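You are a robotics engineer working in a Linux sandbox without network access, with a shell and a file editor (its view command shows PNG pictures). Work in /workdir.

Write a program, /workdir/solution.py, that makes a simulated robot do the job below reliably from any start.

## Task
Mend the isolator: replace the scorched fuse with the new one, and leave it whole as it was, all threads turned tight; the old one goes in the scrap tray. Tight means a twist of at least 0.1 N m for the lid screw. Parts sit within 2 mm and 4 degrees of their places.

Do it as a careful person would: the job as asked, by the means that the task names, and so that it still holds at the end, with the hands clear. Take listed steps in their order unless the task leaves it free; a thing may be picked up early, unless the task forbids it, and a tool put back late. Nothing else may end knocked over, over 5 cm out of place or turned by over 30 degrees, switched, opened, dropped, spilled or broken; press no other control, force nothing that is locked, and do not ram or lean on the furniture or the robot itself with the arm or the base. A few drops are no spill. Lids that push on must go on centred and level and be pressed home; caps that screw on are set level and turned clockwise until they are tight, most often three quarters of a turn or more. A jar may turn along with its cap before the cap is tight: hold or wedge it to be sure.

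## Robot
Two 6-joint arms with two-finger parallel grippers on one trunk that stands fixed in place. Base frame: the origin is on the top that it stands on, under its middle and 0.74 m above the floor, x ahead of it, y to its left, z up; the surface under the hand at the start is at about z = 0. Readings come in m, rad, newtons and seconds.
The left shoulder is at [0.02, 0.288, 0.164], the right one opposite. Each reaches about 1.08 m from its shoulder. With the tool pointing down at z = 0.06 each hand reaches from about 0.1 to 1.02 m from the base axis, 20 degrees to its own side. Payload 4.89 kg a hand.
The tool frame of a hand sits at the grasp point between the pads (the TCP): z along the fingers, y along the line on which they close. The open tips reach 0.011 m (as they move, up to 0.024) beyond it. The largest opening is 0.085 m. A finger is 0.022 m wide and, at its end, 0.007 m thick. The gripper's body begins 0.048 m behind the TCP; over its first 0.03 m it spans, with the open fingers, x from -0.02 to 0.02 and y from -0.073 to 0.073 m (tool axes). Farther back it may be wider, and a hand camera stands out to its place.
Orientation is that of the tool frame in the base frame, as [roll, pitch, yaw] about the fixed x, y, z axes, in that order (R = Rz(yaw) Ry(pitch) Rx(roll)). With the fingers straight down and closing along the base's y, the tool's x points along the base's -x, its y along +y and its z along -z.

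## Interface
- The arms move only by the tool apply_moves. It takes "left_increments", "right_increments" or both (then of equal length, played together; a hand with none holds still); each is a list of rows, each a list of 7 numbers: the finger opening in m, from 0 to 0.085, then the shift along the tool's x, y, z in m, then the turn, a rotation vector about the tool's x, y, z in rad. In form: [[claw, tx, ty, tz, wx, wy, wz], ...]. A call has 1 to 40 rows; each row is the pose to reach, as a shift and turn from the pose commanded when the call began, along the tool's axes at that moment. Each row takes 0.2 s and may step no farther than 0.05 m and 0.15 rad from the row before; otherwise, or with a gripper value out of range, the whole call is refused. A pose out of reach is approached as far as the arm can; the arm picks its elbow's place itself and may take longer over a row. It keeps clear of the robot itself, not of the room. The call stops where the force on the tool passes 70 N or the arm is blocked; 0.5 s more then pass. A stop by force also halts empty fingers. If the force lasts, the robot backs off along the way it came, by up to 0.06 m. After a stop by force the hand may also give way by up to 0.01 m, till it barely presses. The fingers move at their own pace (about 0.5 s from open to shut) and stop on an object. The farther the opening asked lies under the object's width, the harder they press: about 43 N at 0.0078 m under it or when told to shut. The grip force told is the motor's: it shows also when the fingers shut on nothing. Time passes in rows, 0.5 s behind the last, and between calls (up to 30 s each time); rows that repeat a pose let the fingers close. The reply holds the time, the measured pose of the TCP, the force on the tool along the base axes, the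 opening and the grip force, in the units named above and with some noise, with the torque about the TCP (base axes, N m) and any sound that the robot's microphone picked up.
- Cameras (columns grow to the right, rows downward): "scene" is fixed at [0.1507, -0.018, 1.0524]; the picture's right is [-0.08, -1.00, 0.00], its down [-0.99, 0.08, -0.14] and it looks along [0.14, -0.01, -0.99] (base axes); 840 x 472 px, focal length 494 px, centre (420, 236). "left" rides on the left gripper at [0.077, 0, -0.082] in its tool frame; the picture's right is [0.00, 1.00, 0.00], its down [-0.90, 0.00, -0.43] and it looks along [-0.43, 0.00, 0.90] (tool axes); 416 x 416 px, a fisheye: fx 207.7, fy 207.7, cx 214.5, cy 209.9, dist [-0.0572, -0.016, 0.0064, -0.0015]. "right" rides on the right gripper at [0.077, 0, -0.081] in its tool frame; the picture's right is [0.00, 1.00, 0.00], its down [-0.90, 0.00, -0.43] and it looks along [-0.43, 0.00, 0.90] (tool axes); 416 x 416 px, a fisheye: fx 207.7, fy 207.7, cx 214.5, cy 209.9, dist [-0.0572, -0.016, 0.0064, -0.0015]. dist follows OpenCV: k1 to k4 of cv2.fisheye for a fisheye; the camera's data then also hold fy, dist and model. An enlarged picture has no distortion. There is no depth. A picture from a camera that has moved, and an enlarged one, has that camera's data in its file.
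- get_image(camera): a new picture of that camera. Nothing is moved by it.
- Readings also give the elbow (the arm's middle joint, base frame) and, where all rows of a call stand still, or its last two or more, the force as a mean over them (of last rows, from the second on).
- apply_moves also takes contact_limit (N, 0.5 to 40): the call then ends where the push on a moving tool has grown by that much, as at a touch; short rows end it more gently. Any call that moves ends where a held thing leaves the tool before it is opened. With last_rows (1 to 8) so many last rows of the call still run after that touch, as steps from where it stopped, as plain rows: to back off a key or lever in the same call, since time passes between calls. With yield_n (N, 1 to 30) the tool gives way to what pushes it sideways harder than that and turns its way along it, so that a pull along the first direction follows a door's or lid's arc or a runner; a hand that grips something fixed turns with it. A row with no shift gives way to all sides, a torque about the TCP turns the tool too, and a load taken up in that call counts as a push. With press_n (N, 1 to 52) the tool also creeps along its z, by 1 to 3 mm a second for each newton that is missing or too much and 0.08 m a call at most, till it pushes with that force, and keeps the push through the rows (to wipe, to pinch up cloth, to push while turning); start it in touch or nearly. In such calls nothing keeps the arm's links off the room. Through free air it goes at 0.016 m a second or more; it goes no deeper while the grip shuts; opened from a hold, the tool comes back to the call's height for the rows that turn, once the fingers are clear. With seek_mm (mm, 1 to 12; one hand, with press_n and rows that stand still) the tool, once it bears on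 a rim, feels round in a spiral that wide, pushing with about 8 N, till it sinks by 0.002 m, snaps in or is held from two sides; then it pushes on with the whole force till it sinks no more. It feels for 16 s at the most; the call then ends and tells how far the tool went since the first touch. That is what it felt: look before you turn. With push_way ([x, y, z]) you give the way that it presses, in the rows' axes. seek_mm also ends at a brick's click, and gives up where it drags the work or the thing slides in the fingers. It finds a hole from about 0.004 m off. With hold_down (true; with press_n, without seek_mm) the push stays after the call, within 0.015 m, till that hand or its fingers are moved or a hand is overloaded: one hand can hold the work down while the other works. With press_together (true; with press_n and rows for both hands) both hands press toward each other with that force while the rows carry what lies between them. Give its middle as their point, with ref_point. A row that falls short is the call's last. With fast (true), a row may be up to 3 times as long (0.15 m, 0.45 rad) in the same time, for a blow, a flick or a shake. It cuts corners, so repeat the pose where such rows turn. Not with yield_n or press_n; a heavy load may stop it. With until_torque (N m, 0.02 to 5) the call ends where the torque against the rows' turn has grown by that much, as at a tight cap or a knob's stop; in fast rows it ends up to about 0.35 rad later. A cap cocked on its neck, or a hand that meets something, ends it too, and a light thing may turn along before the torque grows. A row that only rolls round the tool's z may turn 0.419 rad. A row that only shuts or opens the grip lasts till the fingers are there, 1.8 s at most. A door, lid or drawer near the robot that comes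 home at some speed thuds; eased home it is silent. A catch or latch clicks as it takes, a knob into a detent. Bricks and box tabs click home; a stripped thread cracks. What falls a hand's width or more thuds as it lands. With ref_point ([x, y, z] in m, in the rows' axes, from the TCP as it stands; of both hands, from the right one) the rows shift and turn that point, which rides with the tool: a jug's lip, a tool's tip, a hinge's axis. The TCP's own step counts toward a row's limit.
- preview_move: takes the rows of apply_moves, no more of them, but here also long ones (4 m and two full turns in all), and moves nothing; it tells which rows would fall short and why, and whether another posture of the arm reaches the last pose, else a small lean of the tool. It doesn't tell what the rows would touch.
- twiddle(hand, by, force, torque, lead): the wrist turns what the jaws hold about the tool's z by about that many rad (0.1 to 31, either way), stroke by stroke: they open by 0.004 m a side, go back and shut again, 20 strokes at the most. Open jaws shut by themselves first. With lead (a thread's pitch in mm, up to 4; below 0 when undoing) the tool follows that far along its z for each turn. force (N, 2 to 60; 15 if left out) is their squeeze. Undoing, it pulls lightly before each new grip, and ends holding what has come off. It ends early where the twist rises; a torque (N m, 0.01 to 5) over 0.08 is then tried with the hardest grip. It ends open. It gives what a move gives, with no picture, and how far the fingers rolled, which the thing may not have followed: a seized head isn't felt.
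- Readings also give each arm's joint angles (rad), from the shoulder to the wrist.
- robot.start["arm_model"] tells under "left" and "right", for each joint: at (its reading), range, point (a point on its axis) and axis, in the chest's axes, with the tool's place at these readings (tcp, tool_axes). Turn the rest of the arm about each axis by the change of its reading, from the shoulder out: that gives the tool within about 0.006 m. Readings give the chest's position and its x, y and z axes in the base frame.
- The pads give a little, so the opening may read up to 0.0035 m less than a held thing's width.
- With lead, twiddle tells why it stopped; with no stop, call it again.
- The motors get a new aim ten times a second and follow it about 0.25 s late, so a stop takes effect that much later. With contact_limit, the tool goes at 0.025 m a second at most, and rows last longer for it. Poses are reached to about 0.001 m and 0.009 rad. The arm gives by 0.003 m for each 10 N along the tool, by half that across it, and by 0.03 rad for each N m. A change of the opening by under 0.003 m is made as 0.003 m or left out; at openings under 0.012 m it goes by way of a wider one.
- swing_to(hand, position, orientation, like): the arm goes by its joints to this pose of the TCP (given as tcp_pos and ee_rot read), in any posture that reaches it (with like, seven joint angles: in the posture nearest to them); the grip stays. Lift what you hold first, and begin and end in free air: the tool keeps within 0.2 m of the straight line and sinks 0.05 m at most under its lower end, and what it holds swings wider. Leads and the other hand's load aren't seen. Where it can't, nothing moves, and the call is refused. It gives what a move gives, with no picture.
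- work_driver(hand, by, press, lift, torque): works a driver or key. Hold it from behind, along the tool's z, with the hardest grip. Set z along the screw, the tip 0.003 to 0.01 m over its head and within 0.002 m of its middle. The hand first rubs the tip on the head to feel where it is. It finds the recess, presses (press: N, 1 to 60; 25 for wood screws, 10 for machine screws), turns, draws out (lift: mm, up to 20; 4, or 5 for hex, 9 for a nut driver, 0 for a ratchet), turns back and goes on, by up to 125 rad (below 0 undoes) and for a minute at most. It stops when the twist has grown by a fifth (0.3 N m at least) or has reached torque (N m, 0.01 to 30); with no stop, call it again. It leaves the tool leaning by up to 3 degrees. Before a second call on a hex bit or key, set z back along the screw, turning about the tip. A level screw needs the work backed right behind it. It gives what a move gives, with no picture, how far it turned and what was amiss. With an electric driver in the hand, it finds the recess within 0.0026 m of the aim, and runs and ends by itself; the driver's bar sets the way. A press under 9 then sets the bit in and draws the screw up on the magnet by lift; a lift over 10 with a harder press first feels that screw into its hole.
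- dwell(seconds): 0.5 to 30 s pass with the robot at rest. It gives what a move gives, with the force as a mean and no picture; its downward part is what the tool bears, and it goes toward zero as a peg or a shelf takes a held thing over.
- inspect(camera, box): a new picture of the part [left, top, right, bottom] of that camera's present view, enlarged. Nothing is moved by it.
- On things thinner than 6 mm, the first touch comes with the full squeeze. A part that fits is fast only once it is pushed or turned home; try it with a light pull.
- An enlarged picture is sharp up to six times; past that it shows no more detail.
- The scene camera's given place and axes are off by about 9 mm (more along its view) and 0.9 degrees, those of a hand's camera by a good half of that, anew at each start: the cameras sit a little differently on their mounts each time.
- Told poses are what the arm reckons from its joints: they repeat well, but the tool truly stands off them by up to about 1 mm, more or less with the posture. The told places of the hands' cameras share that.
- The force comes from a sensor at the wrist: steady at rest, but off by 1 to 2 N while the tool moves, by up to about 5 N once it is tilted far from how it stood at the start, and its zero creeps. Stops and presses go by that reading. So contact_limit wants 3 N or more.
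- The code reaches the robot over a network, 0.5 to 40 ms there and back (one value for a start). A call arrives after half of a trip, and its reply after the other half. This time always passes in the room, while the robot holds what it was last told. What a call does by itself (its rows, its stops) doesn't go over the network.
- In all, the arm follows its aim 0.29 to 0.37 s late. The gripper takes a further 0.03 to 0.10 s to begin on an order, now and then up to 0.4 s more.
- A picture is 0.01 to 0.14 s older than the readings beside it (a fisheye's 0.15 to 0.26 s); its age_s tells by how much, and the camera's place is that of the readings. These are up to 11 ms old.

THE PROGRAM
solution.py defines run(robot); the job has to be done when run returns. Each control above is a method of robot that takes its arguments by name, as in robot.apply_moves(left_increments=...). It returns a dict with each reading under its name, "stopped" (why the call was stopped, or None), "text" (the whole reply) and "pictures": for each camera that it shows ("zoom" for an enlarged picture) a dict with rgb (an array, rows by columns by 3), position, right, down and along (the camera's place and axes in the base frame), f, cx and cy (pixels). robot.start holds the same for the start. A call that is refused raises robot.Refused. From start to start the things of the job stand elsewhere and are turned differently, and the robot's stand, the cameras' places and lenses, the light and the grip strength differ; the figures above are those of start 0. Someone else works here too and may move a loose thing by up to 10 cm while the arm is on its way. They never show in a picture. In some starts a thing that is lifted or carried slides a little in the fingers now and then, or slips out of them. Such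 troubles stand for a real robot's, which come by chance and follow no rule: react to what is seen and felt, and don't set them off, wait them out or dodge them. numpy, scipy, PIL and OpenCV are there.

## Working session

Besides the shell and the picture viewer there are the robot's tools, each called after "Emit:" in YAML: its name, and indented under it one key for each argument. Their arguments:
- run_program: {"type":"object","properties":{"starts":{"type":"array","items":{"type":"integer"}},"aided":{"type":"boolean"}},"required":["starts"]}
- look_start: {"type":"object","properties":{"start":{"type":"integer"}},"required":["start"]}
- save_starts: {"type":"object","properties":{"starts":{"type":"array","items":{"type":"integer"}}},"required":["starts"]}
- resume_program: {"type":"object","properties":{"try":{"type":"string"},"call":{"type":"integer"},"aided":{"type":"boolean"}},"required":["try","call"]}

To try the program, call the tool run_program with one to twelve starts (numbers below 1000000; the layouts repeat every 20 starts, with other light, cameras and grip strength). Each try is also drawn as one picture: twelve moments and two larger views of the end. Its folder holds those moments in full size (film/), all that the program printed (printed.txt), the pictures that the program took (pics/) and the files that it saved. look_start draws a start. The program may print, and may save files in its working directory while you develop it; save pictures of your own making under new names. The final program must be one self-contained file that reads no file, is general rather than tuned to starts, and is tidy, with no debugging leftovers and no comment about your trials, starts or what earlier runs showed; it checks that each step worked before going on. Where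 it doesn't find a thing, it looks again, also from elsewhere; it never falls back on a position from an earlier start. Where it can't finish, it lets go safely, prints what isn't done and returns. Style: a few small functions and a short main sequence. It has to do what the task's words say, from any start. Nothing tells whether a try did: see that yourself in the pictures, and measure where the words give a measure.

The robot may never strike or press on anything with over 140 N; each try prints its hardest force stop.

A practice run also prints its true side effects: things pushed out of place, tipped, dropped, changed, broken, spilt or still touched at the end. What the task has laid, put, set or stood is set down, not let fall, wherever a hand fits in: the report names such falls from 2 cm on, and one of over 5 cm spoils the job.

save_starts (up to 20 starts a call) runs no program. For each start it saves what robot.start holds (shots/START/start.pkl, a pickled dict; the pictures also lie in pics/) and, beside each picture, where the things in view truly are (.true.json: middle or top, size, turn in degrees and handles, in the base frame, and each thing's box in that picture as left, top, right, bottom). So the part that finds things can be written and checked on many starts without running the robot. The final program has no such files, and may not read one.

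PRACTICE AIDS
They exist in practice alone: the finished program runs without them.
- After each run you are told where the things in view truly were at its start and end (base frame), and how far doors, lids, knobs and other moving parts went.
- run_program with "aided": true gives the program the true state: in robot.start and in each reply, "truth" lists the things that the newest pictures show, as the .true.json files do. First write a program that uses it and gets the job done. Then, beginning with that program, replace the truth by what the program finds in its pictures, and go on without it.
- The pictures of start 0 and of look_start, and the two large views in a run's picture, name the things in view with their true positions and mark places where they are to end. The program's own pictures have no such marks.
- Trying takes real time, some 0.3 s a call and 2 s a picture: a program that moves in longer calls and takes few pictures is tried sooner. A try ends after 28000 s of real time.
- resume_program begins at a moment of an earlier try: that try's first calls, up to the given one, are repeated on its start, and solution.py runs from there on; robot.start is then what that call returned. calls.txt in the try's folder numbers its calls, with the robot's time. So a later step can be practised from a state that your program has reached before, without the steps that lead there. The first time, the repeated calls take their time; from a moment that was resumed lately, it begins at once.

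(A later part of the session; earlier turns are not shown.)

Emit:
run_program:
  starts: [6000,6021,6042,6063,6084,6105,6126,6147,6168,6189]

```text
start 6000: the program ran to its end; ended at 614 s after 392 calls; force stops 0; side effects: none; picture: runs/065_start6000/film.png
truly, at the start (base frame, m): isolator middle [0.219, -0.066, 0.026], turned -84.0 degrees; isolator lid middle [0.225, -0.065, 0.059], turned -84.0 degrees; new fuse middle [0.46, -0.15, 0.011], turned -80.0 degrees; lid screw middle [0.216, 0.023, 0.049], turned -84.0 degrees; lid screw middle [0.235, -0.152, 0.049], turned -84.0 degrees; orange service plug middle [0.231, -0.113, 0.057], turned -84.0 degrees; scrap top [0.37, 0.185, 0.004], turned -88.0 degrees; electric cross screwdriver middle [0.434, -0.406, 0.159], turned -72.0 degrees; way bar (green end pushed in: it drives in; red: o middle [0.43, -0.407, 0.108], slid to 0.005 (shut -0.005, open 0.005); tool block middle [0.435, -0.405, 0.035], turned -72.0 degrees; leaflet middle [0.692, -0.159, 0.133], turned -90.0 degrees; scrap tray middle [0.37, 0.185, 0.011], turned -88.0 degrees; fuse rest middle [0.4, -0.255, 0.009], turned -87.0 degrees; screw stand middle [0.315, -0.255, 0.009], turned -92.0 degrees; return tags bin middle [0.745, 0.46, 0.04], turned -88.0 degrees
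truly, at the end (base frame, m): isolator middle [0.219, -0.066, 0.026], turned -84.0 degrees; isolator lid middle [0.225, -0.065, 0.059], turned -84.0 degrees; new fuse middle [0.222, -0.035, 0.027], turned -84.0 degrees; lid screw middle [0.216, 0.022, 0.049], turned -16.0 degrees; lid screw middle [0.235, -0.153, 0.049], turned 53.0 degrees; orange service plug middle [0.23, -0.113, 0.057], turned -84.0 degrees; scorched fuse middle [0.37, 0.187, 0.015], turned -88.0 degrees; scrap top [0.37, 0.185, 0.004], turned -88.0 degrees; electric cross screwdriver middle [0.437, -0.406, 0.159], turned -72.0 degrees; tool block middle [0.435, -0.406, 0.035], turned -72.0 degrees; fuse rest middle [0.4, -0.255, 0.009], turned -87.0 degrees; screw stand middle [0.315, -0.255, 0.009], turned -92.0 degrees; leaflet middle [0.692, -0.159, 0.133], turned -90.0 degrees
truly, parts that move: way bar (green end pushed in: it drives in; red: o slides from -5 (shut) to 5 (open) mm: 5 at the start, -5 to 5 on the way, 5 at the end; electric cross screwdriver shaft turns from 0 (shut) to 360 (open) degrees: -0 at the start, -0 to 6181.3 on the way, 3067.4 at the end
The isolator is mended.

start 6021: the program ran to its end; ended at 723 s after 442 calls; force stops 0; side effects: none; picture: runs/065_start6021/film.png
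truly, at the start (base frame, m): isolator middle [0.201, -0.115, 0.026], turned -149.0 degrees; isolator lid middle [0.205, -0.12, 0.059], turned -149.0 degrees; new fuse middle [0.45, -0.232, 0.011], turned 31.0 degrees; lid screw middle [0.28, -0.075, 0.049], turned -149.0 degrees; lid screw middle [0.129, -0.166, 0.049], turned -149.0 degrees; orange service plug middle [0.164, -0.145, 0.057], turned -149.0 degrees; scrap top [0.32, 0.135, 0.004], turned -88.0 degrees; leaflet middle [0.645, -0.05, 0.133], turned -90.0 degrees; electric cross screwdriver middle [0.219, -0.465, 0.159], turned -105.0 degrees; way bar (green end pushed in: it drives in; red: o middle [0.215, -0.464, 0.108], slid to 0.005 (shut -0.005, open 0.005); scrap tray middle [0.32, 0.135, 0.011], turned -88.0 degrees; return tags bin middle [0.695, 0.41, 0.04], turned -88.0 degrees; fuse rest middle [0.35, -0.305, 0.009], turned -87.0 degrees; electric cross screwdriver shaft middle [0.22, -0.465, 0.055], turned to -0.0 degrees (shut 0.0, open 360.0)
truly, at the end (base frame, m): isolator middle [0.201, -0.115, 0.026], turned -149.0 degrees; isolator lid middle [0.205, -0.12, 0.059], turned -148.0 degrees; new fuse middle [0.231, -0.105, 0.027], turned 31.0 degrees; lid screw middle [0.28, -0.075, 0.049], turned 120.0 degrees; lid screw middle [0.129, -0.166, 0.049], turned 61.0 degrees; orange service plug middle [0.164, -0.145, 0.057], turned -148.0 degrees; scorched fuse middle [0.321, 0.136, 0.015], turned -88.0 degrees; scrap top [0.32, 0.135, 0.004], turned -88.0 degrees; electric cross screwdriver middle [0.22, -0.466, 0.159], turned -105.0 degrees; way bar (green end pushed in: it drives in; red: o middle [0.215, -0.465, 0.109], slid to 0.005 (shut -0.005, open 0.005); fuse rest middle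 [0.35, -0.305, 0.009], turned -87.0 degrees; screw stand middle [0.265, -0.305, 0.009], turned -92.0 degrees; tool block middle [0.22, -0.465, 0.035], turned -105.0 degrees
truly, parts that move: way bar (green end pushed in: it drives in; red: o slides from -5 (shut) to 5 (open) mm: 5 at the start, -5 to 5 on the way, 5 at the end; electric cross screwdriver shaft turns from 0 (shut) to 360 (open) degrees: -0 at the start, -118 to 5313.8 on the way, 2153 at the end
Mishap: something slipped out of the fingers
The isolator is mended.

start 6042: the program ran to its end; ended at 771 s after 470 calls; force stops 0; side effects: none; picture: runs/065_start6042/film.png
truly, at the start (base frame, m): isolator middle [0.216, -0.123, 0.026], turned -88.0 degrees; isolator lid middle [0.222, -0.123, 0.059], turned -88.0 degrees; new fuse middle [0.354, -0.157, 0.011], turned 90.0 degrees; lid screw middle [0.219, -0.035, 0.049], turned -88.0 degrees; lid screw middle [0.226, -0.211, 0.049], turned -88.0 degrees; orange service plug middle [0.224, -0.171, 0.057], turned -88.0 degrees; scrap top [0.32, 0.135, 0.004], turned -88.0 degrees; electric cross screwdriver middle [0.327, -0.441, 0.159], turned -98.0 degrees; leaflet middle [0.541, -0.096, 0.133], turned -102.0 degrees; way bar (green end pushed in: it drives in; red: o middle [0.323, -0.44, 0.108], slid to 0.005 (shut -0.005, open 0.005); electric cross screwdriver shaft middle [0.328, -0.441, 0.055], turned to -0.0 degrees (shut 0.0, open 360.0); tool block middle [0.328, -0.441, 0.035], turned -98.0 degrees; fuse rest middle [0.35, -0.305, 0.009], turned -87.0 degrees; scrap tray middle [0.32, 0.135, 0.011], turned -88.0 degrees; screw stand middle [0.265, -0.305, 0.009], turned -92.0 degrees; return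 tags bin middle [0.695, 0.41, 0.04], turned -88.0 degrees
truly, at the end (base frame, m): isolator middle [0.216, -0.123, 0.026], turned -88.0 degrees; isolator lid middle [0.222, -0.123, 0.059], turned -88.0 degrees; new fuse middle [0.221, -0.094, 0.027], turned 92.0 degrees; lid screw middle [0.226, -0.211, 0.049], turned -170.0 degrees; orange service plug middle [0.224, -0.171, 0.057], turned -88.0 degrees; scorched fuse middle [0.32, 0.137, 0.015], turned -88.0 degrees; scrap top [0.32, 0.135, 0.004], turned -88.0 degrees; electric cross screwdriver middle [0.329, -0.44, 0.159], turned -99.0 degrees; way bar (green end pushed in: it drives in; red: o middle [0.324, -0.439, 0.109], slid to 0.005 (shut -0.005, open 0.005); electric cross screwdriver shaft middle [0.328, -0.441, 0.055], turned to 1958.9 degrees (shut 0.0, open 360.0); tool block middle [0.328, -0.441, 0.035], turned -98.0 degrees; fuse rest middle [0.35, -0.305, 0.009], turned -87.0 degrees; screw stand middle [0.265, -0.305, 0.009], turned -92.0 degrees; leaflet middle [0.541, -0.096, 0.133], turned -102.0 degrees
truly, parts that move: way bar (green end pushed in: it drives in; red: o slides from -5 (shut) to 5 (open) mm: 5 at the start, -5 to 5 on the way, 5 at the end; electric cross screwdriver shaft turns from 0 (shut) to 360 (open) degrees: -0 at the start, -0 to 5133 on the way, 1958.9 at the end
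The isolator is mended.

start 6063: the program ran to its end; ended at 649 s after 420 calls; force stops 0; side effects: none; picture: runs/065_start6063/film.png
truly, at the start (base frame, m): isolator middle [0.307, -0.067, 0.026], turned -79.0 degrees; isolator lid middle [0.314, -0.066, 0.059], turned -79.0 degrees; new fuse middle [0.447, -0.357, 0.011], turned 90.0 degrees; lid screw middle [0.298, 0.021, 0.049], turned -79.0 degrees; lid screw middle [0.33, -0.152, 0.049], turned -79.0 degrees; orange service plug middle [0.323, -0.113, 0.057], turned -79.0 degrees; scrap top [0.37, 0.185, 0.004], turned -88.0 degrees; leaflet middle [0.663, 0.014, 0.133], turned -93.0 degrees; scrap tray middle [0.37, 0.185, 0.011], turned -88.0 degrees; fuse rest middle [0.4, -0.255, 0.009], turned -87.0 degrees; electric cross screwdriver middle [0.29, -0.429, 0.159], turned -119.0 degrees; way bar (green end pushed in: it drives in; red: o middle [0.286, -0.427, 0.108], slid to 0.005 (shut -0.005, open 0.005)
truly, at the end (base frame, m): isolator middle [0.307, -0.067, 0.026], turned -79.0 degrees; isolator lid middle [0.314, -0.066, 0.059], turned -80.0 degrees; new fuse middle [0.308, -0.036, 0.027], turned -79.0 degrees; lid screw middle [0.298, 0.021, 0.049], turned -147.0 degrees; lid screw middle [0.33, -0.152, 0.049], turned 112.0 degrees; orange service plug middle [0.323, -0.113, 0.057], turned -80.0 degrees; scorched fuse middle [0.37, 0.186, 0.015], turned -88.0 degrees; scrap top [0.37, 0.185, 0.004], turned -88.0 degrees; electric cross screwdriver middle [0.289, -0.432, 0.159], turned -119.0 degrees; way bar (green end pushed in: it drives in; red: o middle [0.285, -0.429, 0.108], slid to 0.005 (shut -0.005, open 0.005); electric cross screwdriver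 shaft middle [0.29, -0.43, 0.055], turned to 1796.5 degrees (shut 0.0, open 360.0); tool block middle [0.29, -0.43, 0.035], turned -119.0 degrees; fuse rest middle [0.4, -0.255, 0.009], turned -87.0 degrees; screw stand middle [0.315, -0.255, 0.009], turned -92.0 degrees
truly, parts that move: way bar (green end pushed in: it drives in; red: o slides from -5 (shut) to 5 (open) mm: 5 at the start, -5 to 5 on the way, 5 at the end; electric cross screwdriver shaft turns from 0 (shut) to 360 (open) degrees: -0 at the start, -116.3 to 4944.2 on the way, 1796.5 at the end
The isolator is mended.

start 6084: the program ran to its end; ended at 713 s after 427 calls; force stops 0; side effects: none; picture: runs/065_start6084/film.png
truly, at the start (base frame, m): isolator middle [0.17, -0.165, 0.026], turned -103.0 degrees; isolator lid middle [0.176, -0.167, 0.059], turned -103.0 degrees; new fuse middle [0.372, -0.278, 0.011], turned -36.0 degrees; lid screw middle [0.195, -0.081, 0.049], turned -103.0 degrees; lid screw middle [0.157, -0.253, 0.049], turned -103.0 degrees; orange service plug middle [0.165, -0.214, 0.057], turned -103.0 degrees; scrap top [0.32, 0.085, 0.004], turned -88.0 degrees; leaflet middle [0.615, -0.08, 0.133], turned -93.0 degrees; electric cross screwdriver middle [0.205, -0.509, 0.159], turned -89.0 degrees; way bar (green end pushed in: it drives in; red: o middle [0.2, -0.509, 0.108], slid to 0.005 (shut -0.005, open 0.005); fuse rest middle [0.35, -0.355, 0.009], turned -87.0 degrees; tool block middle [0.206, -0.509, 0.035], turned -89.0 degrees; screw stand middle [0.265, -0.355, 0.009], turned -92.0 degrees; scrap tray middle [0.32, 0.085, 0.011], turned -88.0 degrees
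truly, at the end (base frame, m): isolator middle [0.17, -0.165, 0.026], turned -103.0 degrees; isolator lid middle [0.176, -0.167, 0.059], turned -103.0 degrees; new fuse middle [0.182, -0.138, 0.027], turned 77.0 degrees; lid screw middle [0.195, -0.081, 0.049], turned -103.0 degrees; lid screw middle [0.157, -0.253, 0.049], turned 120.0 degrees; orange service plug middle [0.165, -0.214, 0.057], turned -103.0 degrees; scorched fuse middle [0.32, 0.087, 0.015], turned -88.0 degrees; scrap top [0.32, 0.085, 0.004], turned -88.0 degrees; electric cross screwdriver middle [0.209, -0.508, 0.159], turned -89.0 degrees; fuse rest middle [0.35, -0.355, 0.009], turned -87.0 degrees; way bar (green end pushed in: it drives in; red: o middle [0.203, -0.508, 0.109], slid to 0.005 (shut -0.005, open 0.005); screw stand middle [0.265, -0.355, 0.009], turned -92.0 degrees; tool block middle [0.206, -0.509, 0.035], turned -89.0 degrees; leaflet middle [0.615, -0.08, 0.133], turned -93.0 degrees
truly, parts that move: way bar (green end pushed in: it drives in; red: o slides from -5 (shut) to 5 (open) mm: 5 at the start, -5 to 5 on the way, 5 at the end; electric cross screwdriver shaft turns from 0 (shut) to 360 (open) degrees: -0 at the start, -0 to 5862.2 on the way, 2710.2 at the end
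The isolator is mended.

start 6105: the program ran to its end; ended at 674 s after 425 calls; force stops 0; side effects: none; picture: runs/065_start6105/film.png
truly, at the start (base frame, m): isolator middle [0.353, -0.095, 0.026], turned -56.0 degrees; isolator lid middle [0.358, -0.092, 0.059], turned -56.0 degrees; new fuse middle [0.155, -0.167, 0.011], turned -105.0 degrees; lid screw middle [0.309, -0.019, 0.049], turned -56.0 degrees; lid screw middle [0.407, -0.165, 0.049], turned -56.0 degrees; orange service plug middle [0.385, -0.131, 0.057], turned -56.0 degrees; scrap top [0.32, 0.135, 0.004], turned -88.0 degrees; leaflet middle [0.624, -0.009, 0.133], turned -96.0 degrees; return tags bin middle [0.695, 0.41, 0.04], turned -88.0 degrees; electric cross screwdriver middle [0.325, -0.479, 0.159], turned -93.0 degrees; way bar (green end pushed in: it drives in; red: o middle [0.321, -0.479, 0.108], slid to 0.005 (shut -0.005, open 0.005); scrap tray middle [0.32, 0.135, 0.011], turned -88.0 degrees; electric cross screwdriver shaft middle [0.326, -0.479, 0.055], turned to -0.0 degrees (shut 0.0, open 360.0); tool block middle [0.326, -0.479, 0.035], turned -93.0 degrees
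truly, at the end (base frame, m): isolator middle [0.352, -0.095, 0.026], turned -56.0 degrees; isolator lid middle [0.358, -0.091, 0.059], turned -56.0 degrees; lid screw middle [0.309, -0.019, 0.049], turned -137.0 degrees; lid screw middle [0.407, -0.165, 0.049], turned 92.0 degrees; orange service plug middle [0.385, -0.131, 0.057], turned -56.0 degrees; scorched fuse middle [0.32, 0.136, 0.015], turned -88.0 degrees; scrap top [0.32, 0.135, 0.004], turned -88.0 degrees; electric cross screwdriver middle [0.324, -0.48, 0.159], turned -93.0 degrees; way bar (green end pushed in: it drives in; red: o middle [0.319, -0.479, 0.109], slid to 0.005 (shut -0.005, open 0.005); fuse rest middle [0.35, -0.305, 0.009], turned -87.0 degrees; screw stand middle [0.265, -0.305, 0.009], turned -92.0 degrees; tool block middle [0.324, -0.479, 0.035], turned -93.0 degrees
truly, parts that move: way bar (green end pushed in: it drives in; red: o slides from -5 (shut) to 5 (open) mm: 5 at the start, -5 to 5 on the way, 5 at the end; electric cross screwdriver shaft turns from 0 (shut) to 360 (open) degrees: -0 at the start, -0 to 5357.1 on the way, 2165.5 at the end
The isolator is mended.

start 6126: the program ran to its end; ended at 1416 s after 1011 calls; force stops 0; side effects: none; picture: runs/065_start6126/film.png
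truly, at the start (base frame, m): isolator middle [0.154, -0.144, 0.026], turned -102.0 degrees; isolator lid middle [0.16, -0.145, 0.059], turned -102.0 degrees; new fuse middle [0.385, -0.212, 0.011], turned -149.0 degrees; lid screw middle [0.179, -0.059, 0.049], turned -102.0 degrees; orange service plug middle [0.15, -0.192, 0.057], turned -102.0 degrees; scrap top [0.27, 0.085, 0.004], turned -88.0 degrees; electric cross screwdriver middle [0.31, -0.48, 0.159], turned -72.0 degrees; leaflet middle [0.594, -0.159, 0.133], turned -91.0 degrees; way bar (green end pushed in: it drives in; red: o middle [0.306, -0.481, 0.108], slid to 0.005 (shut -0.005, open 0.005); electric cross screwdriver shaft middle [0.311, -0.48, 0.055], turned to -0.0 degrees (shut 0.0, open 360.0); tool block middle [0.311, -0.48, 0.035], turned -72.0 degrees; scrap tray middle [0.27, 0.085, 0.011], turned -88.0 degrees; fuse rest middle [0.3, -0.355, 0.009], turned -87.0 degrees
truly, at the end (base frame, m): isolator middle [0.153, -0.144, 0.026], turned -102.0 degrees; isolator lid middle [0.16, -0.146, 0.059], turned -102.0 degrees; new fuse middle [0.166, -0.116, 0.027], turned -102.0 degrees; lid screw middle [0.179, -0.059, 0.053], turned 117.0 degrees; lid screw middle [0.141, -0.239, 0.06], turned 58.0 degrees; orange service plug middle [0.29, -0.17, 0.027], turned -103.0 degrees; scorched fuse middle [0.27, 0.086, 0.015], turned -88.0 degrees; scrap top [0.27, 0.085, 0.004], turned -88.0 degrees; electric cross screwdriver middle [0.312, -0.48, 0.159], turned -73.0 degrees; way bar (green end pushed in: it drives in; red: o middle [0.306, -0.482, 0.109], slid to 0.005 (shut -0.005, open 0.005); electric cross screwdriver shaft middle [0.31, -0.482, 0.055], turned to 5407.4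 degrees (shut 0.0, open 360.0); fuse rest middle [0.3, -0.355, 0.009], turned -87.0 degrees; tool block middle [0.31, -0.482, 0.035], turned -73.0 degrees; leaflet middle [0.594, -0.159, 0.133], turned -91.0 degrees; screw stand middle [0.215, -0.355, 0.009], turned -92.0 degrees; return tags bin middle [0.645, 0.36, 0.04], turned -88.0 degrees
truly, parts that move: way bar (green end pushed in: it drives in; red: o slides from -5 (shut) to 5 (open) mm: 5 at the start, -5 to 5 on the way, 5 at the end; electric cross screwdriver shaft turns from 0 (shut) to 360 (open) degrees: -0 at the start, -0 to 6648.7 on the way, 5407.4 at the end
Mishap: a lid screw does not turn
Mishap: a lid screw does not turn
Mishap: a lid screw does not turn
Mishap: a lid screw does not turn
Mishap: a lid screw does not turn
Not done: tighten the lid screws; press the plug home

start 6147: the program ran to its end; ended at 663 s after 423 calls; force stops 0; side effects: none; picture: runs/065_start6147/film.png
truly, at the start (base frame, m): isolator middle [0.308, -0.137, 0.026], turned -19.0 degrees; isolator lid middle [0.31, -0.13, 0.059], turned -19.0 degrees; new fuse middle [0.412, -0.443, 0.011], turned -136.0 degrees; lid screw middle [0.227, -0.101, 0.049], turned -19.0 degrees; lid screw middle [0.393, -0.159, 0.049], turned -19.0 degrees; orange service plug middle [0.355, -0.146, 0.057], turned -19.0 degrees; scrap top [0.37, 0.135, 0.004], turned -88.0 degrees; electric cross screwdriver middle [0.307, -0.442, 0.159], turned -73.0 degrees; way bar (green end pushed in: it drives in; red: o middle [0.302, -0.444, 0.108], slid to 0.005 (shut -0.005, open 0.005); leaflet middle [0.655, -0.123, 0.133], turned -91.0 degrees; scrap tray middle [0.37, 0.135, 0.011], turned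 -88.0 degrees; tool block middle [0.308, -0.442, 0.035], turned -73.0 degrees; fuse rest middle [0.4, -0.305, 0.009], turned -87.0 degrees; screw stand middle [0.315, -0.305, 0.009], turned -92.0 degrees; return tags bin middle [0.745, 0.41, 0.04], turned -88.0 degrees
truly, at the end (base frame, m): isolator middle [0.308, -0.137, 0.026], turned -19.0 degrees; isolator lid middle [0.309, -0.131, 0.059], turned -19.0 degrees; new fuse middle [0.282, -0.121, 0.027], turned 161.0 degrees; lid screw middle [0.227, -0.102, 0.049], turned 59.0 degrees; lid screw middle [0.393, -0.159, 0.049], turned -11.0 degrees; orange service plug middle [0.355, -0.146, 0.057], turned -19.0 degrees; scorched fuse middle [0.37, 0.136, 0.015], turned -88.0 degrees; scrap top [0.37, 0.135, 0.004], turned -88.0 degrees; electric cross screwdriver middle [0.305, -0.444, 0.159], turned -73.0 degrees; fuse rest middle [0.4, -0.305, 0.009], turned -87.0 degrees; tool block middle [0.307, -0.442, 0.035], turned -73.0 degrees; screw stand middle [0.315, -0.305, 0.009], turned -92.0 degrees; leaflet middle [0.655, -0.123, 0.133], turned -91.0 degrees
truly, parts that move: way bar (green end pushed in: it drives in; red: o slides from -5 (shut) to 5 (open) mm: 5 at the start, -5 to 5 on the way, 5 at the end; electric cross screwdriver shaft turns from 0 (shut) to 360 (open) degrees: -0 at the start, -0 to 6461.6 on the way, 3352.7 at the end
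The isolator is mended.

start 6168: the program ran to its end; ended at 681 s after 427 calls; force stops 0; side effects: none; picture: runs/065_start6168/film.png
truly, at the start (base frame, m): isolator middle [0.163, -0.173, 0.026], turned -152.0 degrees; isolator lid middle [0.166, -0.178, 0.059], turned -152.0 degrees; new fuse middle [0.347, -0.125, 0.011], turned 67.0 degrees; lid screw middle [0.243, -0.136, 0.049], turned -152.0 degrees; lid screw middle [0.088, -0.22, 0.049], turned -152.0 degrees; orange service plug middle [0.123, -0.201, 0.057], turned -152.0 degrees; scrap top [0.37, 0.085, 0.004], turned -88.0 degrees; electric cross screwdriver middle [0.364, -0.539, 0.159], turned -110.0 degrees; way bar (green end pushed in: it drives in; red: o middle [0.359, -0.537, 0.108], slid to 0.005 (shut -0.005, open 0.005); scrap tray middle [0.37, 0.085, 0.011], turned -88.0 degrees; tool block middle [0.365, -0.539, 0.035], turned -110.0 degrees; leaflet middle [0.7, -0.155, 0.133], turned -92.0 degrees; fuse rest middle [0.4, -0.355, 0.009], turned -87.0 degrees; screw stand middle [0.315, -0.355, 0.009], turned -92.0 degrees
truly, at the end (base frame, m): isolator middle [0.162, -0.173, 0.026], turned -152.0 degrees; isolator lid middle [0.166, -0.179, 0.059], turned -152.0 degrees; new fuse middle [0.192, -0.164, 0.027], turned 28.0 degrees; lid screw middle [0.243, -0.137, 0.049], turned -13.0 degrees; lid screw middle [0.088, -0.22, 0.049], turned -25.0 degrees; orange service plug middle [0.123, -0.201, 0.057], turned -152.0 degrees; scorched fuse middle [0.371, 0.085, 0.015], turned -178.0 degrees; scrap top [0.37, 0.085, 0.004], turned -88.0 degrees; electric cross screwdriver middle [0.366, -0.541, 0.159], turned -110.0 degrees; way bar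 (green end pushed in: it drives in; red: o middle [0.36, -0.538, 0.109], slid to 0.005 (shut -0.005, open 0.005); fuse rest middle [0.4, -0.355, 0.009], turned -87.0 degrees; screw stand middle [0.315, -0.355, 0.009], turned -92.0 degrees; tool block middle [0.364, -0.539, 0.035], turned -109.0 degrees
truly, parts that move: way bar (green end pushed in: it drives in; red: o slides from -5 (shut) to 5 (open) mm: 5 at the start, -5 to 5 on the way, 5 at the end; electric cross screwdriver shaft turns from 0 (shut) to 360 (open) degrees: -0 at the start, -55.3 to 5529.3 on the way, 2333.9 at the end
The isolator is mended.

start 6189: the program ran to its end; ended at 838 s after 514 calls; force stops 0; side effects: none; picture: runs/065_start6189/film.png
truly, at the start (base frame, m): isolator middle [0.311, -0.123, 0.026], turned -91.0 degrees; isolator lid middle [0.318, -0.123, 0.059], turned -91.0 degrees; new fuse middle [0.436, -0.213, 0.011], turned 161.0 degrees; lid screw middle [0.32, -0.035, 0.049], turned -91.0 degrees; lid screw middle [0.316, -0.211, 0.049], turned -91.0 degrees; orange service plug middle [0.317, -0.171, 0.057], turned -91.0 degrees; scrap top [0.32, 0.135, 0.004], turned -88.0 degrees; leaflet middle [0.646, -0.176, 0.133], turned -94.0 degrees; scrap tray middle [0.32, 0.135, 0.011], turned -88.0 degrees; fuse rest middle [0.35, -0.305, 0.009], turned -87.0 degrees
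truly, at the end (base frame, m): isolator middle [0.311, -0.123, 0.026], turned -91.0 degrees; isolator lid middle [0.318, -0.122, 0.059], turned -91.0 degrees; new fuse middle [0.318, -0.093, 0.027], turned -91.0 degrees; lid screw middle [0.32, -0.035, 0.049], turned -130.0 degrees; lid screw middle [0.315, -0.211, 0.049], turned -134.0 degrees; orange service plug middle [0.316, -0.171, 0.057], turned -91.0 degrees; scorched fuse middle [0.32, 0.137, 0.015], turned -88.0 degrees; scrap top [0.32, 0.135, 0.004], turned -88.0 degrees; electric cross screwdriver middle [0.213, -0.495, 0.159], turned -115.0 degrees; way bar (green end pushed in: it drives in; red: o middle [0.208, -0.492, 0.109], slid to 0.005 (shut -0.005, open 0.005); fuse rest middle [0.35, -0.305, 0.009], turned -87.0 degrees; screw stand middle [0.265, -0.305, 0.009], turned -92.0 degrees; leaflet middle [0.646, -0.176, 0.133], turned -94.0 degrees; tool block middle [0.212, -0.494, 0.035], turned -115.0 degrees
truly, parts that move: electric cross screwdriver shaft turns from 0 (shut) to 360 (open) degrees: -0 at the start, -0 to 6241.2 on the way, 3059.6 at the end; way bar (green end pushed in: it drives in; red: o slides from -5 (shut) to 5 (open) mm: 5 at the start, -5 to 5 on the way, 5 at the end
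Mishap: the plug could not be gripped
Mishap: the plug is not to be made out
The isolator is mended.
```

```bash
cd /workdir; cmp solution.py dev/final_065.py && echo same; ls runs | tail -15; ls runs/065_start6126 runs/065_start6126/pics | head -150; cat runs/065_start6126/printed.txt
```

```text
same
064_start406
064_start411
064_start504
064_start5050
064_start515
065_start6000
065_start6021
065_start6042
065_start6063
065_start6084
065_start6105
065_start6126
065_start6147
065_start6168
065_start6189
runs/065_start6126:
calls.txt
film
film.png
pics
printed.txt
solution.py

runs/065_start6126/pics:
000_left.json
000_left.png
000_right.json
000_right.png
000_scene.json
000_scene.png
006_right.json
006_right.png
009_right.json
009_right.png
011_right.json
011_right.png
015_zoom.json
015_zoom.png
018_zoom.json
018_zoom.png
020_zoom.json
020_zoom.png
023_zoom.json
023_zoom.png
025_right.json
025_right.png
028_right.json
028_right.png
030_right.json
030_right.png
033_zoom.json
033_zoom.png
041_zoom.json
041_zoom.png
062_zoom.json
062_zoom.png
075_zoom.json
075_zoom.png
084_zoom.json
084_zoom.png
090_zoom.json
090_zoom.png
1001_zoom.json
1001_zoom.png
1014_zoom.json
1014_zoom.png
1015_zoom.json
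1015_zoom.png
1019_zoom.json
1019_zoom.png
1020_zoom.json
1020_zoom.png
1029_zoom.json
1029_zoom.png
1030_zoom.json
1030_zoom.png
1034_zoom.json
1034_zoom.png
1035_zoom.json
1035_zoom.png
1044_zoom.json
1044_zoom.png
1045_zoom.json
1045_zoom.png
1049_zoom.json
1049_zoom.png
1050_zoom.json
1050_zoom.png
105_zoom.json
105_zoom.png
1060_zoom.json
1060_zoom.png
1061_zoom.json
1061_zoom.png
1065_zoom.json
1065_zoom.png
1066_zoom.json
1066_zoom.png
106_zoom.json
106_zoom.png
110_zoom.json
110_zoom.png
111_zoom.json
111_zoom.png
127_zoom.json
127_zoom.png
128_zoom.json
128_zoom.png
133_zoom.json
133_zoom.png
134_zoom.json
134_zoom.png
149_zoom.json
149_zoom.png
150_zoom.json
150_zoom.png
155_zoom.json
155_zoom.png
156_zoom.json
156_zoom.png
162_zoom.json
162_zoom.png
163_zoom.json
163_zoom.png
168_zoom.json
168_zoom.png
169_zoom.json
169_zoom.png
180_zoom.json
180_zoom.png
188_zoom.json
188_zoom.png
196_zoom.json
196_zoom.png
205_zoom.json
205_zoom.png
213_zoom.json
213_zoom.png
217_zoom.json
217_zoom.png
228_zoom.json
228_zoom.png
236_zoom.json
236_zoom.png
253_zoom.json
253_zoom.png
255_zoom.json
255_zoom.png
266_zoom.json
266_zoom.png
268_zoom.json
268_zoom.png
276_zoom.json
276_zoom.png
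280_zoom.json
280_zoom.png
293_zoom.json
293_zoom.png
295_zoom.json
295_zoom.png
303_zoom.json
303_zoom.png
307_zoom.json
307_zoom.png
319_zoom.json
Mishap: a lid screw does not turn
Mishap: a lid screw does not turn
Mishap: a lid screw does not turn
Mishap: a lid screw does not turn
Mishap: a lid screw does not turn
Not done: tighten the lid screws; press the plug home
```

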